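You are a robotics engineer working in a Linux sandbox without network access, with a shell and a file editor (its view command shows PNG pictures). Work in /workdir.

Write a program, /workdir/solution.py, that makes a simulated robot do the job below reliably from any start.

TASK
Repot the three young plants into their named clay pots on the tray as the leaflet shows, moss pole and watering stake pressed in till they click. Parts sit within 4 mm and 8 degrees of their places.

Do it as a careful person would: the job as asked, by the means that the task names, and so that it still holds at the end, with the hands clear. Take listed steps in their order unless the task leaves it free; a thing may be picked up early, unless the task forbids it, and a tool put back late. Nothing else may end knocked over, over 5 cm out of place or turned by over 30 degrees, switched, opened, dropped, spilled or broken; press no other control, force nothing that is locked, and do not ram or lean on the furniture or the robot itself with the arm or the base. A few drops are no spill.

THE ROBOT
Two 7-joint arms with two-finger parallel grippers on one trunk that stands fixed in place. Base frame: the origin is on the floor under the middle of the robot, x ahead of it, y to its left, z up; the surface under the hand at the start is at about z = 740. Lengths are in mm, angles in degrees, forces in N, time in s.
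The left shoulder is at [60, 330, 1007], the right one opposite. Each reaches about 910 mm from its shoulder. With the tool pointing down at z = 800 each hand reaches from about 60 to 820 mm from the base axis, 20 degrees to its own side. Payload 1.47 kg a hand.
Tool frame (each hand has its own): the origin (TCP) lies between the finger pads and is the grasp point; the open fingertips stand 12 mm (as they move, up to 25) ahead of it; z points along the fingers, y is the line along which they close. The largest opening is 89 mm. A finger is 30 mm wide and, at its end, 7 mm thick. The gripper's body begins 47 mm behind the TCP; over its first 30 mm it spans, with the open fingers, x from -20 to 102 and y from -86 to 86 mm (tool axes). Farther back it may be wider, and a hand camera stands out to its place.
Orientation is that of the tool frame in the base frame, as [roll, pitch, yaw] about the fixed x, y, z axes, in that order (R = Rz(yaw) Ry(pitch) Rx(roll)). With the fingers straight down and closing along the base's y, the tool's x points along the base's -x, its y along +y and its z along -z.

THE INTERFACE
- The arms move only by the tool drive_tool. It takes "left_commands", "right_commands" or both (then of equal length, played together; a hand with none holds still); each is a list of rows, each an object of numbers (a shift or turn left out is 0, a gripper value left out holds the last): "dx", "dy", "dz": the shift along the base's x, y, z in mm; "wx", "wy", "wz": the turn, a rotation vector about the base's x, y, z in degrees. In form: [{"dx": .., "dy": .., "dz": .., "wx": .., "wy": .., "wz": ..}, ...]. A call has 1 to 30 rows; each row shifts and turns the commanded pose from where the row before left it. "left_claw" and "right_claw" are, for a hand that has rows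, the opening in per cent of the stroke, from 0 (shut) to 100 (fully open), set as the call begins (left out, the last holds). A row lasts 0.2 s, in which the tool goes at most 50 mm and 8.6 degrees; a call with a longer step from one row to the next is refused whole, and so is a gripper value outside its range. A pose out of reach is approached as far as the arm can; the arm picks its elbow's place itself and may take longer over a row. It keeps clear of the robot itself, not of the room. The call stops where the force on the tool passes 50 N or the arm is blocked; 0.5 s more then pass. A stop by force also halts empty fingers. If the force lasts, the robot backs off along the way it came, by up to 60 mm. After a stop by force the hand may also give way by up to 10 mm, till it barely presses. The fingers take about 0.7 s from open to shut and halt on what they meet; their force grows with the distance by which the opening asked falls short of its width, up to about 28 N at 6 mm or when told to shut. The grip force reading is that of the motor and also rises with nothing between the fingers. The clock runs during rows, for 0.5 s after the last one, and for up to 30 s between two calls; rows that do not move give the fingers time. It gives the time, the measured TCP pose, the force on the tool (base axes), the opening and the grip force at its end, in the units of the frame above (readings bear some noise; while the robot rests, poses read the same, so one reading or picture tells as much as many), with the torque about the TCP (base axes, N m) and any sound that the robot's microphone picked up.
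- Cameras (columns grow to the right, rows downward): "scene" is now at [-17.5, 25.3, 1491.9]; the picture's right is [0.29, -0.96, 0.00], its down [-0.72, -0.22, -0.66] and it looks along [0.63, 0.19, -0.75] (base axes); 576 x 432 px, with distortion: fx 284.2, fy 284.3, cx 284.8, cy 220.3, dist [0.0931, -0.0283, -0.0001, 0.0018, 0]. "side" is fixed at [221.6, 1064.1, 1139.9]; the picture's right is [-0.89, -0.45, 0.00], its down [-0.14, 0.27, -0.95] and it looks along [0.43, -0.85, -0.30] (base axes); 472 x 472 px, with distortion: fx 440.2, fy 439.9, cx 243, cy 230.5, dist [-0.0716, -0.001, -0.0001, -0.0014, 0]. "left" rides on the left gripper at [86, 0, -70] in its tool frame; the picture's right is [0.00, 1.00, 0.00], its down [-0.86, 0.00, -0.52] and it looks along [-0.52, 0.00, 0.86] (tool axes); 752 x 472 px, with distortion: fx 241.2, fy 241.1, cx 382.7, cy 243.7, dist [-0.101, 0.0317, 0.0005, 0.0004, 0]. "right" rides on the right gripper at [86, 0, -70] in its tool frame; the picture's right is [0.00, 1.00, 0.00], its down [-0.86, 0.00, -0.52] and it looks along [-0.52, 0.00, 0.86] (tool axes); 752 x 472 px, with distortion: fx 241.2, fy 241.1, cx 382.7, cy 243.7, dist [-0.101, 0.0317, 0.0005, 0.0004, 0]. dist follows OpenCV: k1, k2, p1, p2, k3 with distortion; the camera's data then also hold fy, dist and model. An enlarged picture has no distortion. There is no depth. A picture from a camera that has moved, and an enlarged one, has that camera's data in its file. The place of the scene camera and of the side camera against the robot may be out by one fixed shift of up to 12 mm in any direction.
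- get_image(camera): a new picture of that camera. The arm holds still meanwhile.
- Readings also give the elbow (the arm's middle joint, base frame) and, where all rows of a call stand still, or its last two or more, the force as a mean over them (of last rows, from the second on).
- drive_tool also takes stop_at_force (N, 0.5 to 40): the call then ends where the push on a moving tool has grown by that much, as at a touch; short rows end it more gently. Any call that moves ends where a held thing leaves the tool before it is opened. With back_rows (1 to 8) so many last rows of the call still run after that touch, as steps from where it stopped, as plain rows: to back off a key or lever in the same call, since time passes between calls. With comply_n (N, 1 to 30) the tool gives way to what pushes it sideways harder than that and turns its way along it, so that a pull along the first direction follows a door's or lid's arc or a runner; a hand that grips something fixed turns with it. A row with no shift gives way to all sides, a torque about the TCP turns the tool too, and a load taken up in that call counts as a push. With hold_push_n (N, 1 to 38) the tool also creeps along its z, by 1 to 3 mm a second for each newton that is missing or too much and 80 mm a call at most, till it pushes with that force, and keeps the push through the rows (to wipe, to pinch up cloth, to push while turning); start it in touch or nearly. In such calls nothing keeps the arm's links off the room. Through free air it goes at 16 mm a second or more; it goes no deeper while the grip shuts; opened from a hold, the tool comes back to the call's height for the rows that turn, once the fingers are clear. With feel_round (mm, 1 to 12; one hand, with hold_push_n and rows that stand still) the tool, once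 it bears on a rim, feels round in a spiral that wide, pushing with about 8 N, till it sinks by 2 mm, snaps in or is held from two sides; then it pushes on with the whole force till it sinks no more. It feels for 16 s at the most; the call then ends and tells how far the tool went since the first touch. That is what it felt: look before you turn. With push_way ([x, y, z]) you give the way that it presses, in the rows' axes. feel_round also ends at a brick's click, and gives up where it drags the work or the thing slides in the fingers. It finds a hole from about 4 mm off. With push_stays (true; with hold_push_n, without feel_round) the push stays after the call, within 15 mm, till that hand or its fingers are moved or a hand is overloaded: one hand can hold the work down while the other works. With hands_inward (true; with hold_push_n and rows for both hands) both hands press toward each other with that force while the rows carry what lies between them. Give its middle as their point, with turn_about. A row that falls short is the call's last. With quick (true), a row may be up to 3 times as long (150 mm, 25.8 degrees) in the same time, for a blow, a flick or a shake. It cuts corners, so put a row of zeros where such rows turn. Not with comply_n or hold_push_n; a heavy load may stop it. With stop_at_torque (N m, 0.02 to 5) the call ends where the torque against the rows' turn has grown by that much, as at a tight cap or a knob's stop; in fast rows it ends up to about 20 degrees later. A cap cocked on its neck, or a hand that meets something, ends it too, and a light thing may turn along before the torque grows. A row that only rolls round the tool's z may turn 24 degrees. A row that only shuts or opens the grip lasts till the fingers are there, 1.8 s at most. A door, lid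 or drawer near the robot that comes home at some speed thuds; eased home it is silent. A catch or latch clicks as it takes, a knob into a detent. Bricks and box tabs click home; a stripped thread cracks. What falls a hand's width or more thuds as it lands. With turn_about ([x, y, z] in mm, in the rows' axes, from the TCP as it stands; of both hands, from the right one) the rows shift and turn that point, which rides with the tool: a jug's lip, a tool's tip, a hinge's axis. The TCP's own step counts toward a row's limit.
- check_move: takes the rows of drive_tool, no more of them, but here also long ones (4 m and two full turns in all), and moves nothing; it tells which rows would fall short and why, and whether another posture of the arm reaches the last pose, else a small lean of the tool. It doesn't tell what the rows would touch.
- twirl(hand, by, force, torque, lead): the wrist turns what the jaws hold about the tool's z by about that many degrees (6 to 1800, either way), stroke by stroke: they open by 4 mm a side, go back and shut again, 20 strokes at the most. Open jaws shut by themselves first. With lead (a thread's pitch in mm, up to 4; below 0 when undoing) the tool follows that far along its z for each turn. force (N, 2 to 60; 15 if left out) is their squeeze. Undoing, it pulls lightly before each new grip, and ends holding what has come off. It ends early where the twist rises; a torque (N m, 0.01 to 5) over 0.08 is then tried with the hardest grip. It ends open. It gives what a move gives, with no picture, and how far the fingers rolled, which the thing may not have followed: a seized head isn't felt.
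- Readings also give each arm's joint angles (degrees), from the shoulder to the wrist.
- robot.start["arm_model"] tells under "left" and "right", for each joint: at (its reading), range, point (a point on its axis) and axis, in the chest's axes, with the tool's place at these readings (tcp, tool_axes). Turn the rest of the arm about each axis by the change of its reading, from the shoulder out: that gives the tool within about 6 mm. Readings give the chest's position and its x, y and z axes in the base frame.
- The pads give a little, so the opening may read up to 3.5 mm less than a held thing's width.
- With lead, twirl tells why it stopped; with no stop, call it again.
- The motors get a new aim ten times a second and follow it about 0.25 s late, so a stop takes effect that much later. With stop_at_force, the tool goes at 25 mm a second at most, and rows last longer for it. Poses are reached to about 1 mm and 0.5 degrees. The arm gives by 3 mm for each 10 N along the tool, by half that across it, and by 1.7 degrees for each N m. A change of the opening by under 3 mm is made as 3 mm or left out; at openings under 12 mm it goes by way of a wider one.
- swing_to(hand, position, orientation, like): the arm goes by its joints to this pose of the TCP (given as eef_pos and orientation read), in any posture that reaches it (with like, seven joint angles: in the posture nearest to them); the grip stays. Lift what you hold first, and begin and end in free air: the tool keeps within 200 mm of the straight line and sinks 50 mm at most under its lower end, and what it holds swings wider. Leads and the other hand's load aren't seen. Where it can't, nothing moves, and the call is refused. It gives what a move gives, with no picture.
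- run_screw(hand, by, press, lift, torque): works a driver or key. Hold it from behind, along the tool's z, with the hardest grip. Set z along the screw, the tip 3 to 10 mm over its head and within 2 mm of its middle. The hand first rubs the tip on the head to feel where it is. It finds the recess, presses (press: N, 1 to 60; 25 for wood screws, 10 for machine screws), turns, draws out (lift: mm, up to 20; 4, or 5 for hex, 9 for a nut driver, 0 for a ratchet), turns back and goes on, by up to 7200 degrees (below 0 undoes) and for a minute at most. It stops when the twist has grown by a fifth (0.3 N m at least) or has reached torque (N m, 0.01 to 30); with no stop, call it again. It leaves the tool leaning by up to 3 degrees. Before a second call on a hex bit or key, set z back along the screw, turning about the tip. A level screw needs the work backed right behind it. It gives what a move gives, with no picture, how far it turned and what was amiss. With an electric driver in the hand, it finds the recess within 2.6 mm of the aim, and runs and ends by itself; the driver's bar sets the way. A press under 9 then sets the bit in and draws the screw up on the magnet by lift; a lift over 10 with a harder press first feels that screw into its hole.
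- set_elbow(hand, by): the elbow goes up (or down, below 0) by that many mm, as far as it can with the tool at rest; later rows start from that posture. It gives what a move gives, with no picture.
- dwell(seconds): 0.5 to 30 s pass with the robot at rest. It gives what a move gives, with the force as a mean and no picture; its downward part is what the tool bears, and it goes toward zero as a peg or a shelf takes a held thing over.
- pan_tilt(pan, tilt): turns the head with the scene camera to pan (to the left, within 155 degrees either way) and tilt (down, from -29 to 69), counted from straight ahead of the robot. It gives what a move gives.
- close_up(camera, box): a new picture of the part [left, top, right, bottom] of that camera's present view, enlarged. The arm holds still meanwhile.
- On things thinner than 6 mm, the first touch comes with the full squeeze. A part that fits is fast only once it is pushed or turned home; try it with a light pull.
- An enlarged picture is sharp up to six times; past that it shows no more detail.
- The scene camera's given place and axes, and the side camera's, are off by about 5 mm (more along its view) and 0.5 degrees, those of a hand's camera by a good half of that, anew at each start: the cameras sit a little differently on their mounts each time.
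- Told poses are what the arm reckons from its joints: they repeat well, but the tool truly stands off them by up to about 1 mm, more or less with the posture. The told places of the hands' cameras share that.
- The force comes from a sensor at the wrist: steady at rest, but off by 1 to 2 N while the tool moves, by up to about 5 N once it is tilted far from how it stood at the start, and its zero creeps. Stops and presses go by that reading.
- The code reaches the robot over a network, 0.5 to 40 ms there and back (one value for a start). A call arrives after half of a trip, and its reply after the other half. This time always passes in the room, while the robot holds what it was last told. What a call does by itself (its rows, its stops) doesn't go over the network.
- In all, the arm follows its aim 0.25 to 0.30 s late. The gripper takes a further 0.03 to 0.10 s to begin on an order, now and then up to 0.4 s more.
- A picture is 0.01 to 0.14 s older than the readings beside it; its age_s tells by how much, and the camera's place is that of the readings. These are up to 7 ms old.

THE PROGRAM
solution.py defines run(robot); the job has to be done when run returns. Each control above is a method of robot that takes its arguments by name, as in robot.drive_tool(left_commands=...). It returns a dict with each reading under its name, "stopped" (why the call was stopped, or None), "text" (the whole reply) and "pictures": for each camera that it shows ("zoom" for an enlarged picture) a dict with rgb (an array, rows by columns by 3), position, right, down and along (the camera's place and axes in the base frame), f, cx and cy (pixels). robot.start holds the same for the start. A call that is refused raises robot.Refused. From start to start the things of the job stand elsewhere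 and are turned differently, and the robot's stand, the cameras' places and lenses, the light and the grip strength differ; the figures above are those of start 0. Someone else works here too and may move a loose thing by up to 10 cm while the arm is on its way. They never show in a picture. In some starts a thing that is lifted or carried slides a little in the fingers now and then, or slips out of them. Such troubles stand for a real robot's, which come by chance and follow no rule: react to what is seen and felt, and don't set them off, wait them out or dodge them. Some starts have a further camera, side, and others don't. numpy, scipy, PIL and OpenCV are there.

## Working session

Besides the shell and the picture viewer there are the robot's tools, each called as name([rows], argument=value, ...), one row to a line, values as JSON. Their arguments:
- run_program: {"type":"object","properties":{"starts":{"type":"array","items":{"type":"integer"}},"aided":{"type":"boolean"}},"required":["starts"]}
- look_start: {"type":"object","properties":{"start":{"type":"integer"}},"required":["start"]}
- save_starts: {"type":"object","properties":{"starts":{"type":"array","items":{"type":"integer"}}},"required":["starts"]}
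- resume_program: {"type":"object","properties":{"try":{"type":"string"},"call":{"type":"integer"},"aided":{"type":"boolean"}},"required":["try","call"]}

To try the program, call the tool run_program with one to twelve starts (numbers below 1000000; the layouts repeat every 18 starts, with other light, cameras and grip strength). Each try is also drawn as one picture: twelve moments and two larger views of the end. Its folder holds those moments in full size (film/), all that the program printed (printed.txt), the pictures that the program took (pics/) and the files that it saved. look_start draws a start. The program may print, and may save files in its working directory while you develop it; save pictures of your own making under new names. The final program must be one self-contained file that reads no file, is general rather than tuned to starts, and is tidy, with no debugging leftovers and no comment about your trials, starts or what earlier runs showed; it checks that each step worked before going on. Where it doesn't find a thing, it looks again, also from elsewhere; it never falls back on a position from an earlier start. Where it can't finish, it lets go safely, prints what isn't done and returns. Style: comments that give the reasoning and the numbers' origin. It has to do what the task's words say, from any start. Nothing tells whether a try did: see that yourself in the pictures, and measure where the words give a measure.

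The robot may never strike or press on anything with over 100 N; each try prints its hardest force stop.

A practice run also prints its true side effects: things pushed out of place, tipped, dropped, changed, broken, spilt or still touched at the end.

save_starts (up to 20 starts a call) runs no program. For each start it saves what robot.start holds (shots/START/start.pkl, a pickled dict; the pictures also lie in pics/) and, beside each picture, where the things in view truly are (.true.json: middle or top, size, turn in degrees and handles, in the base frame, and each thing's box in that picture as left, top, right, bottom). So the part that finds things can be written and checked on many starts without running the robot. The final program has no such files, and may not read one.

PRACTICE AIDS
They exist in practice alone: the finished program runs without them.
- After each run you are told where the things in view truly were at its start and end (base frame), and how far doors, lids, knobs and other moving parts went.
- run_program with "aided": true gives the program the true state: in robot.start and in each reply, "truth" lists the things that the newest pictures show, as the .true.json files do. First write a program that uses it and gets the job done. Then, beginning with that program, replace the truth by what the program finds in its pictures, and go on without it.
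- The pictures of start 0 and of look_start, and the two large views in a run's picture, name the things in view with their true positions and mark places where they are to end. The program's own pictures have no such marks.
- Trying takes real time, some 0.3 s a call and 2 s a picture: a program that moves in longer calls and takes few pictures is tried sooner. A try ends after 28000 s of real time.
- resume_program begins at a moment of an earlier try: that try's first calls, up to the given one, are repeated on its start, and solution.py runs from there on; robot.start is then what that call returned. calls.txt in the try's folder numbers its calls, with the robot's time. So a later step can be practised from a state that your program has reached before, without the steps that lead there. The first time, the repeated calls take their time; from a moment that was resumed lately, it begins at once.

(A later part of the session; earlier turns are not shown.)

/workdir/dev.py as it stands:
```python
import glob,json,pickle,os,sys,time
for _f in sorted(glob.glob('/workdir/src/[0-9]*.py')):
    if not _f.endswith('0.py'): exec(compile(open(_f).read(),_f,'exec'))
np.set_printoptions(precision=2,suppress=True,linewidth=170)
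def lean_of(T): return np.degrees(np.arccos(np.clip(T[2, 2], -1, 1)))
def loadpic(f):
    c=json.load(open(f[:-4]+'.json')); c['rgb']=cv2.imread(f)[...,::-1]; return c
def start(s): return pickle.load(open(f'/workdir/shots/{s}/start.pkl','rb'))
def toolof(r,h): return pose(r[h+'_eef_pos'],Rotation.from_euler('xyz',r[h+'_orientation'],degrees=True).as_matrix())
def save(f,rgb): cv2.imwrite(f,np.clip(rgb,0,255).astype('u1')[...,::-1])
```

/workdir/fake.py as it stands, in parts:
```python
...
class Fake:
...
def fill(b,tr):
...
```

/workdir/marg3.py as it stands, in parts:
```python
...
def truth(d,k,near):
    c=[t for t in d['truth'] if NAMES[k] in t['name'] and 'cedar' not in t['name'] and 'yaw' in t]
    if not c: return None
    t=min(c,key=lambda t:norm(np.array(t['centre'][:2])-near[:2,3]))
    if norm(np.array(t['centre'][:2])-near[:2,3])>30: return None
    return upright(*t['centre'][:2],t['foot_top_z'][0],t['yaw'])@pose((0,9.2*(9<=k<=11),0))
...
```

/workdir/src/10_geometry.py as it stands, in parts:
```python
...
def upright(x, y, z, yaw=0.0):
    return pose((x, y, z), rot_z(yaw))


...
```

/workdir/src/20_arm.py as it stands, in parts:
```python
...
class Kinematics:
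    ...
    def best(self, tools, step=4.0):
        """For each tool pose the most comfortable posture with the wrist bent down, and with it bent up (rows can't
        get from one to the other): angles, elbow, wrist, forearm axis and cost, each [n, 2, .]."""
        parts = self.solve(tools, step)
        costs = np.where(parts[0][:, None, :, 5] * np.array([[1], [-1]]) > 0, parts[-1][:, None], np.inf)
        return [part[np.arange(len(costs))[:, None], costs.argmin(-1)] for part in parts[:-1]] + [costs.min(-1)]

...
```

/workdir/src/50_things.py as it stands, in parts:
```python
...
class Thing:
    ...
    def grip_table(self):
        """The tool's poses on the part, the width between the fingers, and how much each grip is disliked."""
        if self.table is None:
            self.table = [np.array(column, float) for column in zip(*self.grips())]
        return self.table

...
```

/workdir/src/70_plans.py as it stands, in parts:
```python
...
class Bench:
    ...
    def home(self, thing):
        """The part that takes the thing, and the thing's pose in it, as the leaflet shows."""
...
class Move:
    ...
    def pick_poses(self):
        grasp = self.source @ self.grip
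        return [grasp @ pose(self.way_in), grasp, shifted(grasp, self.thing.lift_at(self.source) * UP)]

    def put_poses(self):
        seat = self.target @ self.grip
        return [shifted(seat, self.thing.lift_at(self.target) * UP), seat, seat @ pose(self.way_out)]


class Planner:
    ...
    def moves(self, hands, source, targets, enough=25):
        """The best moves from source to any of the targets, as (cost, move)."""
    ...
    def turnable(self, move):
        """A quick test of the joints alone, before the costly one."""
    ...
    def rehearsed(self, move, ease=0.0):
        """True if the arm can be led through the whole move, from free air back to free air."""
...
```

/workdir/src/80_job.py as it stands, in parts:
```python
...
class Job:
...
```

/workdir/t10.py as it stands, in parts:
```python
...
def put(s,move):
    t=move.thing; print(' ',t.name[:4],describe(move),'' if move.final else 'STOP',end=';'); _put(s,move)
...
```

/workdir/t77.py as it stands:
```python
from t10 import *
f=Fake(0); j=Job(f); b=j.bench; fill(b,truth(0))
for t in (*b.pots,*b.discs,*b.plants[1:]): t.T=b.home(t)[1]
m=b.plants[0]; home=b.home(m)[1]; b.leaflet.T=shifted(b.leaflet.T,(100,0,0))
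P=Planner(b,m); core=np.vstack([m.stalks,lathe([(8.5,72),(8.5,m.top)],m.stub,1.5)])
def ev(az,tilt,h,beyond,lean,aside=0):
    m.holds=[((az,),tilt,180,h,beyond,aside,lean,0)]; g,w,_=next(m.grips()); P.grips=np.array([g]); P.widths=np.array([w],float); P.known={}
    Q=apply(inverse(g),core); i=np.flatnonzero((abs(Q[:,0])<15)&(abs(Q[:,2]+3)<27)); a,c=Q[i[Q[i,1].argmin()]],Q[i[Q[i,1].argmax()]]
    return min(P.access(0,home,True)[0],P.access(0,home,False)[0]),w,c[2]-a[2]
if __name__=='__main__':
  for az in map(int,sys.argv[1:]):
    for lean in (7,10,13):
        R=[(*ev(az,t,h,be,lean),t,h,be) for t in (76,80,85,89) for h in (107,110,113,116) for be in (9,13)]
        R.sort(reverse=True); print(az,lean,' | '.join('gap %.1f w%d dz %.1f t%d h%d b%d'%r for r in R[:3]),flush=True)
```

```bash
cd /workdir && cat > t79.py <<'E'
from t77 import *
for az in map(int,sys.argv[1:]):
  for t in (55,62,70,77,84):
    R=[(*ev(az,t,h,be,lean),t,h,be,lean) for h in (100,103,106,109) for be in (11,14,17,20) for lean in (0,4.5,8)]
    R.sort(reverse=True); print(az,' | '.join('gap %.1f w%d dz %.0f t%d h%d b%d l%d'%r for r in R[:3]),flush=True)
E
(python3 t79.py 2 > o1 2>&1 &  python3 t79.py 6 > o2 2>&1; wait); cat o1 o2 | cut -c1-150
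cat > t80.py <<'E'
from t10 import *
for N in map(int,sys.argv[1:]):
    f=Fake(N); j=Job(f); b=j.bench; fill(b,truth(N))
    for t in (*b.pots,*b.discs,*b.plants[1:]): t.T=b.home(t)[1]
    m=b.plants[0]; home=b.home(m)[1]; m.grip_table()[2][1:]=np.inf; L=j.hands[0]; out=[]
    for x,y,yaw in ((560,240,-90),(560,380,-90),(630,100,-70),(490,100,-40),(560,450,-60)):
        m.T=upright(x,y,740,yaw); P=Planner(b,m); ms=P.moves([(L,0)],m.T,[home])
        if not ms: out.append('none'); continue
        mv=ms[0][1]; k=L.kinematics; pick,put=mv.pick_poses(),mv.put_poses()
        out.append('%.1f T%d R%d/%d reach%s'%(ms[0][0],P.turnable(mv),P.rehearsed(mv),P.rehearsed(mv,.5),''.join(str(int(np.isfinite(k.best(p[None],12.)[4].min()))) for p in put)))
    print(N,' | '.join(out),flush=True)
E
(python3 t80.py 0 2 3 5 > o1 2>&1 &  python3 t80.py 8 9 10 11 13 > o2 2>&1; wait); cat o1 o2 | cut -c1-170
```

```text
2 gap -1.0 w26 dz -31 t55 h109 b20 l0 | gap -1.0 w26 dz -33 t55 h109 b17 l0 | gap -1.0 w26 dz -33 t55 h109 b14 l0
2 gap -1.0 w25 dz 17 t62 h109 b20 l8 | gap -1.0 w25 dz 17 t62 h109 b17 l8 | gap -1.0 w25 dz 17 t62 h109 b14 l8
2 gap 3.0 w23 dz 14 t70 h100 b11 l8 | gap 2.6 w23 dz 17 t70 h100 b14 l8 | gap 2.0 w23 dz -20 t70 h100 b11 l4
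2 gap 4.3 w23 dz 1 t77 h103 b11 l4 | gap 4.2 w24 dz 15 t77 h106 b14 l8 | gap 4.2 w23 dz 15 t77 h103 b14 l4
2 gap 5.5 w24 dz -1 t84 h106 b11 l0 | gap 5.5 w24 dz -1 t84 h106 b14 l0 | gap 5.3 w24 dz 0 t84 h109 b11 l8
6 gap -1.0 w26 dz 21 t55 h109 b20 l8 | gap -1.0 w26 dz 21 t55 h109 b17 l8 | gap -1.0 w26 dz 21 t55 h109 b14 l8
6 gap -1.0 w26 dz 20 t62 h109 b20 l8 | gap -1.0 w26 dz 20 t62 h109 b17 l8 | gap -1.0 w26 dz 20 t62 h109 b14 l8
6 gap 3.0 w24 dz 15 t70 h100 b11 l4 | gap 2.8 w24 dz 15 t70 h100 b14 l4 | gap 2.2 w24 dz 16 t70 h100 b11 l8
6 gap 4.8 w24 dz 15 t77 h106 b11 l8 | gap 4.7 w25 dz 18 t77 h106 b14 l8 | gap 4.3 w25 dz 18 t77 h106 b17 l8
6 gap 5.7 w24 dz 0 t84 h106 b11 l0 | gap 5.4 w25 dz 15 t84 h106 b14 l0 | gap 5.4 w24 dz 0 t84 h109 b11 l4
0 14.9 T1 R0/0 reach110 | 14.4 T1 R0/0 reach110 | 16.2 T1 R0/0 reach110 | none | 15.3 T1 R0/0 reach110
2 8.2 T1 R0/0 reach110 | 7.7 T1 R0/0 reach110 | 10.2 T1 R0/0 reach110 | 32.9 T0 R0/0 reach110 | 8.5 T1 R0/0 reach110
3 9.7 T1 R0/0 reach110 | 9.2 T1 R0/0 reach110 | 10.4 T1 R0/0 reach110 | 31.6 T0 R0/0 reach110 | 10.1 T1 R0/0 reach110
5 9.5 T1 R0/0 reach110 | 9.0 T1 R0/0 reach110 | none | none | 9.8 T1 R0/0 reach110
8 9.6 T1 R0/0 reach110 | 9.2 T1 R0/0 reach110 | 10.3 T1 R0/0 reach110 | 31.5 T0 R0/0 reach110 | 10.0 T1 R0/0 reach110
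9 10.4 T1 R0/0 reach110 | 9.9 T1 R0/0 reach110 | 11.0 T1 R0/0 reach110 | 32.2 T0 R0/0 reach110 | 10.7 T1 R0/0 reach110
10 11.0 T1 R0/0 reach110 | 10.5 T1 R0/0 reach110 | 11.6 T1 R0/0 reach110 | 32.7 T0 R0/0 reach110 | 11.3 T1 R0/0 reach110
11 8.9 T1 R1/1 reach111 | 8.4 T1 R1/1 reach111 | 9.7 T1 R1/1 reach111 | 30.9 T0 R0/0 reach111 | 9.3 T1 R1/1 reach111
13 11.0 T1 R0/0 reach110 | 10.6 T1 R0/0 reach110 | 11.6 T1 R0/0 reach110 | 32.7 T0 R0/0 reach110 | 11.4 T1 R0/0 reach110
```

```bash
cd /workdir && sed -n '/^class Router/,$p' src/60_routes.py
```

```text
class Router:
    """Tries ways for one arm, with the given balls round its tool, on the model of the arm and the bench.
    Plans are made with full margins; ease (0 to 1) gives them up where things turned out otherwise."""

    # A swing sinks by 50 mm at most, and the tallest part tops out at 1020.
    HIGH = 1130.0

    def __init__(self, kinematics, space, balls, ease=0.0):
        self.kinematics, self.space, self.balls, self.ease = kinematics, space, balls, ease
        self.ends = []

    def set_ends(self, poses, upward):
        """At these poses the way may be as tight as they are; the margin grows with the distance, of which the upward
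        part counts by that share."""
        self.ends = [(T[:3, 3], min(self.space.gaps(placed(T, self.balls))[0] - 1.5, 4.0) - 4 * self.ease, (1, 1, upward))
                     for T in poses]

    def trace(self, q, legs):
        """The arm's angles after the legs, or None if it can't follow them."""
        for leg in legs:
            trail = self.kinematics.follow(q, leg.steps())
            if trail is None or not self.kinematics.allows(trail[2], 240 - 60 * self.ease).all():
                return None
            if self.kinematics.margin(trail[0]).min() < 6 - 15 * self.ease:
                return None
            if np.any(self.space.gaps(arm_balls(leg.steps(), *trail[1:])) < 6 - 10 * self.ease):
                return None
            q = trail[0][-1]
        return q

    def clear(self, legs):
        tools = np.concatenate([leg.steps() for leg in legs])
        need = np.full(len(tools), 15 - 9 * self.ease)
        for position, gap, shares in self.ends:
            need = np.minimum(need, gap + 0.15 * np.linalg.norm((tools[:, :3, 3] - position) * shares, axis=1))
        return all(np.all(self.space.gaps(placed(tools[part], self.balls)) >= need[part])
                   for part in (slice(len(tools) // 2, len(tools) // 2 + 1), slice(None, None, 5), slice(None)))

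    def inward(self, T, by):
        return shifted(T, by * unit((self.kinematics.shoulder - T[:3, 3]) * (1, 1, 0)))

    def climbs(self, q, start):
        """Ways from start up into free air, the plainest first, each with the angles at its top. They must not
        thread between leaves, which could hook on the hand."""
        self.set_ends([start], 0.8 * (1 - self.ease))
        if start[2, 3] > self.HIGH - 5:
            yield [], q
        for back, rise in ((0, 0), (0, 60), (50, 0), (0, 130), (50, 60), (100, 0), (100, 100)):
            knee = shifted(start @ pose((0, 0, -back)), rise * UP)
            for pull in (0, 70, 140, 220, -70):
                top = self.inward(shifted(knee, max(self.HIGH - knee[2, 3], 10) * UP), pull)
                legs = chain_of([start, knee, top] if back or rise else [start, top])
                end = self.trace(q, legs) if top[0, 3] > 230 and self.clear(legs) else None
                if end is not None:
                    yield legs, end

    def descents(self, poses):
        """Ways down from free air through the poses, found backward from a good posture at the last one:
        (angles at the top, legs to the first pose, angles at the last)."""
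        onward = chain_of(poses)
        for posture in self.kinematics.postures(poses[-1]):
            q = self.trace(posture, reversed_legs(onward))
            for legs, top in self.climbs(q, poses[0]) if q is not None else ():
                end = self.trace(top, reversed_legs(legs) + onward)
                if end is not None:
                    yield top, reversed_legs(legs), end
                    break

    def carry(self, q, start, goal, then):
        """A way that keeps the load upright: straight, or up, across and down, also bowed toward the shoulder.
        From its end the arm has to be able to follow the poses in then. Gives the legs and the angles after those."""
        self.set_ends([start, goal], 0)
        heights = max(start[2, 3], goal[2, 3]) + np.array([0, 40, 80, 125, 175, 230, 290])
        for whole in level_legs(start, goal):
            routes, failures = [], 0
            for height in heights:
                a, b = (shifted(T, (height - T[2, 3]) * UP) for T in (start, goal))
                for bow in (0, 80, 160, -70):
                    middle = self.inward(whole.at([0.5])[0], bow)
                    middle[2, 3] = height
                    routes += [[start, first, middle, last, goal] for first in (start, a) for last in (goal, b)]
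            routes = np.array(routes)
            routes = routes[np.isfinite(self.kinematics.best(routes[:, 1:4], 12.0)[-1][:, int(q[5] < 0)]).reshape(-1, 3).all(1)]
            spans = np.linalg.norm(np.diff(routes[..., :3, 3], axis=1), axis=-1)
            for k in np.argsort((spans + 30 * (spans > 0.5)).sum(1)):
                legs = [leg for leg in chain_of(routes[k], True) if leg.length > 0.5 or leg.angle > 0.2]
                if failures < 5 and (not legs or self.clear(legs)):
                    end = self.trace(q, legs + chain_of([goal, *then]))
                    if end is not None:
                        return legs, end
                    failures += 1
        return None, None

    def swings(self, start, goal):
        """Ways between two postures in free air, as the postures to swing to in turn. The joints move evenly, if need
        be by way of a more upright arm; each stretch is so short that the robot has no cause to seek its own way."""
        for upright_share in (0, 0.25, 0.5, 0.75):
            middle = (start + goal) / 2 * (1 - upright_share * np.array([0, 1, 0, 1, 0, 0, 0]))
            path = np.vstack([np.linspace(start, middle, 21), np.linspace(middle, goal, 21)[1:]])
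            tools, points, axes = (np.array(part) for part in zip(*map(self.kinematics.chain, path)))
            links = arm_balls(tools, points[:, 3], points[:, 4], axes[:, 4])
            if min(self.space.gaps(placed(tools, self.balls))[3:-3].min() - 30, self.space.gaps(links)[3:-3].min() - 15) < 0:
                continue
            tips, stops = tools[:, :3, 3], [0]
            while stops[-1] < 40:
                i = stops[-1]
                stops.append(next(j for j in range(20 if upright_share and i < 20 else 40, i, -1)
                                  if np.linalg.norm(tips[i:j + 1] - np.linspace(tips[i], tips[j], j - i + 1), axis=1).max() < 170
                                  and tips[i:j + 1, 2].min() > min(tips[i, 2], tips[j, 2]) - 40))
            yield path[stops[1:]]
```

```bash
cd /workdir && cat > t80.py <<'E'
from t10 import *
for N in map(int,sys.argv[1:]):
    f=Fake(N); j=Job(f); b=j.bench; fill(b,truth(N))
    for t in (*b.pots,*b.discs,*b.plants[1:]): t.T=b.home(t)[1]
    m=b.plants[0]; home=b.home(m)[1]; L=j.hands[0]; out=[]
    for hold in (((2,),84,180,105,14,0,4.5,0),((3,),77,180,105,14,0,7,0),((3,),70,180,100,13,0,7,0)):
      m.holds=[hold]; m.table=None; s=''
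      for way in (70,50,35):
        Planner.WAY=way; m.T=upright(560,380,740,-90); P=Planner(b,m); ms=P.moves([(L,0)],m.T,[home])
        if not ms: s+=' --'; continue
        mv=ms[0][1]; k=L.kinematics; put=mv.put_poses()
        s+=' %d%d'%(np.isfinite(k.best(put[2][None],12.)[4].min()),P.rehearsed(mv))
      out.append(s+(' c%.0f'%ms[0][0] if ms else ''))
    print(N,' | '.join(out),flush=True)
E
(python3 t80.py 0 2 3 5 14 > o1 2>&1 &  python3 t80.py 8 9 10 13 17 > o2 2>&1; wait); cat o1 o2 | cut -c1-170
```

```text
0  00 00 00 c12 |  00 00 10 c8 |  11 10 10 c9
2  00 10 10 c6 |  11 11 10 c6 |  11 10 10 c9
3  00 10 10 c7 |  11 11 10 c6 |  11 10 10 c9
5  00 10 10 c7 |  11 10 10 c6 |  11 10 10 c9
14  -- -- -- |  -- -- -- |  -- -- --
8  00 10 10 c7 |  11 11 10 c5 |  11 10 10 c9
9  00 00 00 c8 |  11 10 10 c6 |  11 10 10 c9
10  00 00 00 c8 |  00 10 10 c7 |  11 10 10 c9
13  00 00 00 c9 |  00 10 10 c7 |  11 10 10 c9
17  11 10 11 c7 |  11 11 10 c5 |  11 10 10 c8
```

```bash
cd /workdir && ls && wc -l src/*.py && cat build.sh
```

```text
__pycache__
a.png
a10.png
a11.png
a9.png
b.png
ba.py
build.sh
c.png
cal.pkl
calfit.py
canes.pkl
carve.py
carved.pkl
cl.py
collect_tail.py
creep.pkl
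creep_tail.py
d.png
data.py
dev.py
discs0.pkl
discs1.pkl
dist.py
e1.py
e10.py
e11.py
e12.py
e13.py
e14.py
e15.py
e2.py
e3.py
e4.py
e5.py
e6.py
e7.py
e8.py
e9.py
ed.py
exp_tail.py
fake.py
fault_tail.py
finals.pkl
grip.py
hist.py
kin0.py
lay.py
lib0.py
lie_028_start1.pkl
lie_028_start28.pkl
lie_029_start30.pkl
lie_029_start32.pkl
lie_tail.py
load0.pkl
load1.pkl
log_tail.py
m0.png
m1.png
m1.py
m2.png
m2.py
marg.py
marg10.py
marg11.py
marg12.py
marg13.py
marg2.py
marg3.py
marg4.py
marg5.py
marg6.py
marg7.py
marg8.py
marg9.py
marg9b.py
mont.py
moves.py
near0.pkl
near1.pkl
o1
o10.txt
o10a.txt
o10a_old.txt
o10b.txt
o10b_old.txt
o11.txt
o2
o9.txt
old_routes.py
pics
potload0.pkl
potload1.pkl
prof.py
rect.py
rectv.py
runs
sh.py
shots
showc.py
solution.py
src
src_old1
src_old2
src_old3
src_old4
src_old5
src_old6
src_old7
src_old8
src_old9
start0
summ.py
survey_tail.py
t1.py
t10.py
t11.py
t12.py
t13.py
t14.py
t15.py
t16.py
t17.py
t18.py
t19.py
t2.py
t20.py
t21.py
t22.py
t23.py
t24.py
t25.py
t26.py
t27.py
t28.py
t29.py
t3.py
t30.py
t31.py
t32.py
t33.py
t34.py
t35.py
t36.py
t37.py
t38.py
t39.py
t4.py
t40.py
t41.py
t42.py
t43.py
t44.py
t45.py
t46.py
t47.py
t48.py
t49.py
t5.py
t50.py
t51.py
t52.py
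t53.py
t54.py
t55.py
t56.py
t57.py
t58.py
t59.py
t6.py
t60.py
t61.py
t62.py
t63.py
t64.py
t65.py
t66.py
t67.py
t68.py
t69.py
t7.py
t70.py
t71.py
t72.py
t73.py
t74.py
t75.py
t76.py
t77.py
t78.py
t79.py
t8.py
t80.py
t9.py
t_kin.py
tile.py
tri.py
tri2.py
truth_tail.py
twist_tail.py
   102 src/10_geometry.py
   189 src/20_arm.py
    39 src/30_motion0.py
    56 src/40_camera.py
   147 src/45_fit.py
   354 src/50_things.py
   191 src/60_routes.py
   115 src/65_hands.py
   281 src/70_plans.py
    26 src/72_mount.py
   153 src/74_finding.py
   105 src/76_survey.py
   135 src/78_eyes.py
   394 src/80_job.py
  2287 total
#!/bin/bash
cd /workdir; cat $(ls src/[0-9]*.py | grep -v '0\.py$') "$@" > solution.py; python3 -m py_compile solution.py; wc -l solution.py
```

```bash
cd /workdir && cat src/80_job.py
```

```text
# ---------------------------------------------------------------- the job

class Job:
    ROUNDS = 20

    def __init__(self, robot):
        self.robot, self.state = robot, robot.start
        self.hands = [Hand(self, "left", 1), Hand(self, "right", -1)]
        self.bench = Bench()
        # The move under way, the canes that were heard to click, and an entry for each time a plant was turned.
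        self.move, self.fast, self.turned = None, set(), []

    # ------------------------------------------------------------ the arms in free air

    def routers(self, hand):
        space = self.bench.space(without=[hand.load])
        return [Router(hand.kinematics, space, hand.balls(), ease) for ease in (0.0, 0.4, 1.0)]

    def rise(self, hand):
        legs = next((legs for router in self.routers(hand) for legs, _ in router.climbs(hand.angles, hand.tool)), None)
        if legs is None:
            # Even the slimmest margins leave no way, so it is felt for: back along the fingers, then up.
            hand.feel(hand.tool @ pose((0, 0, -30)), 8.0)
            if hand.feel(shifted(hand.tool, (Router.HIGH - hand.tool[2, 3]) * UP), 8.0) or hand.tool[2, 3] < Router.HIGH - 60:
                raise Trouble(f"no free way up for the {hand.name} hand")
        elif legs:
            hand.follow(legs)

    def swing(self, hand, angles):
        self.rise(hand)
        for goals in ([angles], [hand.kinematics.postures(hand.rest)[0], angles]):
            if all(self.try_swings(hand, goal) for goal in goals):
                return
        raise Trouble(f"no free way to swing the {hand.name} arm")

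    def try_swings(self, hand, goal):
        start = hand.angles
        if np.abs(start - goal).max() < 1:
            return True
        for stops in self.routers(hand)[0].swings(start, goal):
            try:
                for angles in stops:
                    hand.swing(angles)
                return True
            except self.robot.Refused:
                if np.abs(start - hand.angles).max() > 1:
                    break
        return False

    def park(self, hand):
        if not hand.at_rest:
            self.swing(hand, hand.kinematics.postures(hand.rest)[0])

    def park_both(self):
        for hand in self.hands:
            self.park(hand)

    def lead(self, hand, angles):
        """Swings an arm to a posture over the bench, with the other out of its way."""
        self.park(self.hands[hand is self.hands[0]])
        self.swing(hand, angles)

    # ------------------------------------------------------------ one move

    def grasp(self, move):
        hand, thing, self.move = move.hand, move.thing, move
        top, legs, _ = move.descent
        self.lead(hand, top)
        hand.gape = move.gape
        hand.follow(legs, **hand.claw(move.gape))
        self.eyes.find(hand, thing, 15)
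        move.source = thing.T
        hand.exit, grasp, _ = move.pick_poses()
        hand.settle(hand.exit, 2.0)
        if hand.feel(grasp, 5.0):
            raise Trouble(f"the fingers met something on their way to the {thing.name}")
        # Someone may have moved it while the hand came in.
        self.eyes.find(hand, thing, 6)
        move.source = thing.T
        hand.settle(move.pick_poses()[1], 1.0)
        hand.set_claw(0)
        if not move.width - 4.5 < hand.opening < move.width + 14:
            raise Trouble(f"the fingers did not close on the {thing.name}")

    def pick(self, move):
        """The first bit of the lift is felt. If the part sticks, slides far or slips out, the hand goes back the way it came."""
        self.grasp(move)
        hand, thing, (_, grasp, lifted), width = move.hand, move.thing, move.pick_poses(), move.hand.opening
        # The jaws have pushed it to their middle.
        hand.hold = shifted(inverse(hand.tool) @ thing.T, (0, -(inverse(hand.tool) @ grasp)[1, 3], 0))
        if isinstance(thing, Pot):
            self.eyes.unread.add(thing)
        stuck = hand.feel(shifted(hand.tool, (thing.guarded + 4) * UP), 14.0)
        # In a sound grip the opening stays within about 1 mm.
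        if stuck or abs(hand.opening - width) > 1.5 or self.eyes.has_slid(hand, thing):
            if hand.opening > 1:
                hand.feel(grasp, 3.0, 3.0)
            hand.set_claw(move.gape)
            hand.feel(grasp, 4.0)
            raise Trouble(f"the {thing.name} did not come along as it was taken")
        hand.load, hand.exit = thing, None
        hand.glide(lifted)

    def carry(self, move):
        hand, (above, seat, _) = move.hand, move.put_poses()
        ways = (router.carry(hand.angles, hand.tool, above, [seat])[0] for router in self.routers(hand))
        legs = next((legs for legs in ways if legs is not None), None)
        if legs is None:
            raise Trouble(f"no free way to carry the {move.thing.name}")
        for leg in legs:
            hand.follow([leg], (32.0, 7.0))

    def aim(self, move):
        """Takes a look, and gives the tool's pose that puts the load on its target. A lean that the load has taken in
        the fingers is made up for as far as there is room for the hand; the pot's cone rights the rest."""
        hand, thing = move.hand, move.thing
        holder, place = self.bench.home(thing) if move.final else (None, None)
        self.eyes.watch(hand, holder)
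        target = move.target
        if move.final:
            home = self.bench.home(thing)[1]
            move.target = home @ inverse(place) @ move.target
            # Each part has 2 to 3 mm of play in its holder. That would add up, so half of the holder's error is taken back.
            target = shifted(move.target, np.clip((self.bench.due(thing) - home)[:3, 3] / 2, -1.7, 1.7))
        plain = shifted(target @ move.grip, (target - target @ move.grip @ hand.hold)[:3, 3])
        seats = Leg(target @ inverse(hand.hold), plain).at([0, 0.5, 1])
        gaps = self.bench.space([thing]).gaps(placed(seats, hand_balls(move.width)))
        return seats[np.argmax(gaps >= min(gaps[-1] - 1, 1))]

    def lower(self, move):
        """Feels the load down into its place; True if it got there. Where it lands on an edge, it is looked at again
        and tried a little aside."""
        hand, thing = move.hand, move.thing
        above, lift = hand.tool, thing.lift_at(move.target)
        blocked = False
        if lift > thing.guarded + 25:
            seat = self.aim(move)
            hand.settle(shifted(seat, lift * UP), 3.0)
            blocked = hand.feel(shifted(seat, thing.guarded * UP), 6.0)
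        for aside in () if blocked else (*np.zeros((2, 3)), *ring(4.0, 0, 6), *ring(7.5, 0, 10)):
            seat = shifted(self.aim(move), aside)
            hand.settle(shifted(seat, thing.guarded * UP), 0.7)
            falls = move.final and thing.drop
            if not hand.feel(shifted(seat, (0 if falls else -9) * UP), 4.0, 3.0) and not falls:
                break
            if hand.tool[2, 3] < seat[2, 3] + thing.entry or move.target[2, 3] < BENCH + 1:
                return True
            hand.glide(shifted(seat, thing.guarded * UP))
        hand.feel(above, 10.0)
        return False

    @staticmethod
    def press(hand):
        """A cane clicks at 11 to 17 N, and the arm gives by about 1 mm a newton. Where the hand sinks without a click,
        the cane slides in the fingers."""
        height = hand.tool[2, 3]
        for force in (18.0, 22.0, 26.0):
            if not hand.clicked and hand.tool[2, 3] > height - 8:
                hand.feel(shifted(hand.tool, -(force + 8) * UP), force, 1.5)

    def thumb(self, hand, cane):
        """Pushes on the cane's top with the lower edge of the shut fingertips, which needs no friction."""
        axes, start = hand.tool[:3, :3], hand.tool
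        edge = axes @ (13 * np.clip(-4 * axes[2, 0], -1, 1), 0, tip_reach(0))
        over = pose(cane.at + (cane.length + 12) * UP - edge, axes)
        beside = shifted(start, max(over[2, 3] - start[2, 3], 0) * UP)
        hand.set_claw(0)
        if not (hand.feel(beside, 6.0) or hand.feel(over, 6.0)) and hand.feel(shifted(over, -20 * UP), 4.0, 3.0):
            self.press(hand)
            hand.glide(over)
        hand.feel(beside, 6.0)

    def let_go(self, move):
        """The way out is planned from the grip as it was taken, so a hand that has slid goes back there, barely open."""
        hand, thing = move.hand, move.thing
        stand = thing.T if is_fallen(thing.T) else upright(*thing.at[:2], move.target[2, 3], yaw_of(thing.T))
        hand.load, thing.T, planned = None, shifted(stand, -thing.drop * move.final * UP), stand @ move.grip
        if norm((planned - hand.tool)[:3, 3]) > 3.5 or norm(turn_between(planned, hand.tool)) > 2:
            hand.set_claw(min(hand.opening + 10, move.release))
            hand.feel(planned, 4.0)
        hand.exit = hand.tool @ pose(move.way_out)
        self.back_out(hand, move.release)

    @staticmethod
    def back_out(hand, gape):
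        goal, hand.exit = hand.exit, None
        hand.set_claw(gape)
        if hand.feel(goal, 8.0):
            raise Trouble(f"the {hand.name} hand met something on its way out")

    def put(self, move):
        hand, thing = move.hand, move.thing
        self.carry(move)
        hand.clicked, clicks = False, move.final and isinstance(thing, Cane)
        if not (self.lower(move) or self.lower(move)):
            raise Trouble(f"the {thing.name} does not go into its place")
        if clicks:
            self.press(hand)
            if hand.clicked:
                self.fast.add(thing)
        self.let_go(move)
        self.eyes.find(hand, thing, 10)
        if clicks and not hand.clicked:
            self.thumb(hand, thing)
            if not hand.clicked:
                raise Trouble(f"the {thing.name} did not click")
            self.fast.add(thing)

    # ------------------------------------------------------------ after trouble

    def put_back(self, move):
        """Where it came from, else on a free spot nearby; failing that, it is lowered gently where it is."""
        hand, thing, planner = move.hand, move.thing, Planner(self.bench, move.thing)
        move.final = False
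        for target in [move.source, *planner.spots_nearby()]:
            way_out = planner.access(move.k, target, True)[1]
            if way_out is not None:
                move.target, move.way_out = target, way_out
                try:
                    return self.put(move)
                except Trouble:
                    if hand.load is None or hand.slipped:
                        raise
        hand.feel(shifted(hand.tool, (BENCH - 5 - thing.at[2]) * UP), 4.0)
        move.target = thing.T
        return self.let_go(move)

    def set_down(self, move):
        """A plant that hangs by a stalk hangs askew. It is lowered onto a free spot till it bears, and then freed at once,
        so that it can right itself."""
        hand, thing = move.hand, move.thing
        move.grip, spots = inverse(hand.hold), Planner(self.bench, thing).spots_nearby()
        for move.target in spots if spots and norm(spots[0][:2, 3] - thing.at[:2]) > 35 else ():
            try:
                self.carry(move)
                break
            except Trouble:
                if hand.load is None:
                    raise
        hand.feel(shifted(hand.tool, (BENCH - 40 - thing.at[2]) * UP), 3.0, 3.0)
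        hand.load = None
        hand.set_claw(min(move.release + 15, Hand.STROKE))
        self.state = self.robot.dwell(seconds=1.0)

    def free_hands(self):
        for hand in self.hands:
            if hand.slipped:
                if hand.load is not None:
                    self.set_down(self.move)
                hand.slipped = False
                self.eyes.seek(hand, self.move)
            elif hand.load is not None:
                self.put_back(self.move)
            elif hand.exit is not None:
                self.back_out(hand, self.move.gape)

    # ------------------------------------------------------------ the steps

    def ready_hands(self):
        """Each hand with the small cost of calling it back from its rest."""
        return [(hand, 0.5 * hand.at_rest) for hand in self.hands]

    def plan(self, thing):
        targets = [self.bench.home(thing)[1] @ upright(0, 0, thing.drop, turn) for turn in thing.turns]
        return Planner(self.bench, thing).choose(self.ready_hands(), targets)

    def bring(self, thing):
        """Takes a part home, if need be by way of stopovers on the bench where the grip is changed."""
        if is_fallen(thing.T):
            self.stand_up(thing)
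        moves = []
        for _ in range(5):
            if not (moves and Planner(self.bench, thing).renewed(moves[0])):
                moves = self.plan(thing)
            if not moves:
                raise Trouble(f"no grip found for the {thing.name}")
            move = moves.pop(0)
            self.pick(move)
            self.put(move)
            if move.final:
                break
        if not self.bench.is_home(thing):
            raise Trouble(f"the {thing.name} does not sit in its place")

    def move_to_spot(self, planner, spots):
        for move in planner.chain(self.ready_hands(), planner.thing.T, spots, 0, np.inf, 20):
            move.final = False
            self.pick(move)
            self.put(move)

    def stand_up(self, plant):
        """Held level by its stub it may swivel under its own weight, so a grip round the root ball is preferred."""
        planner = Planner(self.bench, plant)
        planner.dislike = np.where(np.isfinite(planner.dislike), planner.dislike + 20, 0)
        self.move_to_spot(planner, planner.spots[::2])

    def set_aside(self):
        """A disc that lies so close to the tray that the pots would leave no room for the hand is moved away first."""
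        bench = self.bench
        for disc in filter(self.is_open, bench.discs):
            now = [pot.T for pot in bench.pots]
            for pot in bench.pots:
                pot.T = bench.home(pot)[1]
            hemmed_in = not self.plan(disc)
            for pot, T in zip(bench.pots, now):
                pot.T = T
            if hemmed_in:
                planner = Planner(bench, disc)
                self.move_to_spot(planner, [T for T in planner.spots if T[0, 3] < 600])

    def straighten(self, plant):
        """A cane that goes in a little off turns its plant. The plant is turned back where it stands, by that cane."""
        self.turned.append(plant)
        handle = self.bench.cane_in(plant) or plant
        turn = upright(*plant.at, -self.bench.skew(plant)) @ pose(-plant.at)
        for move in Planner(self.bench, handle).chain(self.ready_hands(), handle.T, [turn @ handle.T], 0, np.inf, 20):
            self.grasp(move)
            move.hand.feel(turn @ move.hand.tool, 8.0, 1.0)
            for thing in {plant, handle}:
                thing.T = turn @ thing.T
            move.hand.exit = move.hand.tool @ pose(move.way_out)
            self.back_out(move.hand, move.release)

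    def is_open(self, thing):
        """A plant that took its cane stands sound. It is not taken out again for its yaw, or for what the pictures err by."""
        limits = (15.0, 180.0) if self.bench.cane_in(thing) else ()
        return not self.bench.is_home(thing, *limits) or isinstance(thing, Cane) and thing not in self.fast

    def open_parts(self):
        """What is still to do, in the leaflet's order. The plants go in from the right, which leaves the hands most room."""
        bench = self.bench
        return [thing for thing in (*bench.pots, *bench.discs, *bench.plants[::-1], *bench.canes) if self.is_open(thing)]

    def place_pots(self):
        """Their labels are read before, and again in the rings, where a pot that has turned in the fingers is set right."""
        bench = self.bench
        self.eyes.read_labels()
        if any(map(self.is_open, bench.pots)):
            self.set_aside()
        for angle in (6.0, 5.0, 6.0):
            for pot, plant in zip(bench.pots, bench.plants):
                if not bench.is_home(pot, angle=angle) and (self.is_open(pot) or self.is_open(plant)):
                    self.bring(pot)
            self.eyes.read_labels()

    def do_steps(self):
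        self.place_pots()
        for thing in self.open_parts():
            self.bring(thing)
            # The task allows 4 mm and 8 degrees, of which the measuring takes some.
            if isinstance(thing, Plant) and not self.bench.is_home(thing, 3.5, 5.0):
                self.bring(thing)

    def work(self):
        """Round by round: look at all, then do what is open. Trouble ends a round; the same one thrice ends the work."""
        troubles = []
        for _ in range(self.ROUNDS):
            try:
                self.free_hands()
                self.eyes.survey()
                if self.open_parts():
                    self.do_steps()
                    continue
                # From overhead a plant's yaw is seen to within 3 degrees.
                askew = [plant for plant in self.bench.plants if abs(self.bench.skew(plant)) > 5 and self.turned.count(plant) < 2]
                if not askew:
                    return
                for plant in askew:
                    self.straighten(plant)
            except (Trouble, self.robot.Refused) as trouble:
                print(f"Looking again, as {trouble}.")
                troubles.append(str(trouble))
                if self.move is not None:
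                    self.move.thing.shun(self.move.k)
                if troubles.count(str(trouble)) == 3:
                    return

    def withdraw(self):
        for step in (self.free_hands, *(partial(self.park, hand) for hand in self.hands)):
            try:
                step()
            except (Trouble, self.robot.Refused) as trouble:
                print(f"While withdrawing: {trouble}.")


def run(robot):
    job = Job(robot)
    job.work()
    job.withdraw()
    left = job.open_parts() or [plant for plant in job.bench.plants if abs(job.bench.skew(plant)) > 8]
    print("Not in place: " + ", ".join(thing.name for thing in left) + "." if left else "All three plants are repotted.")
```

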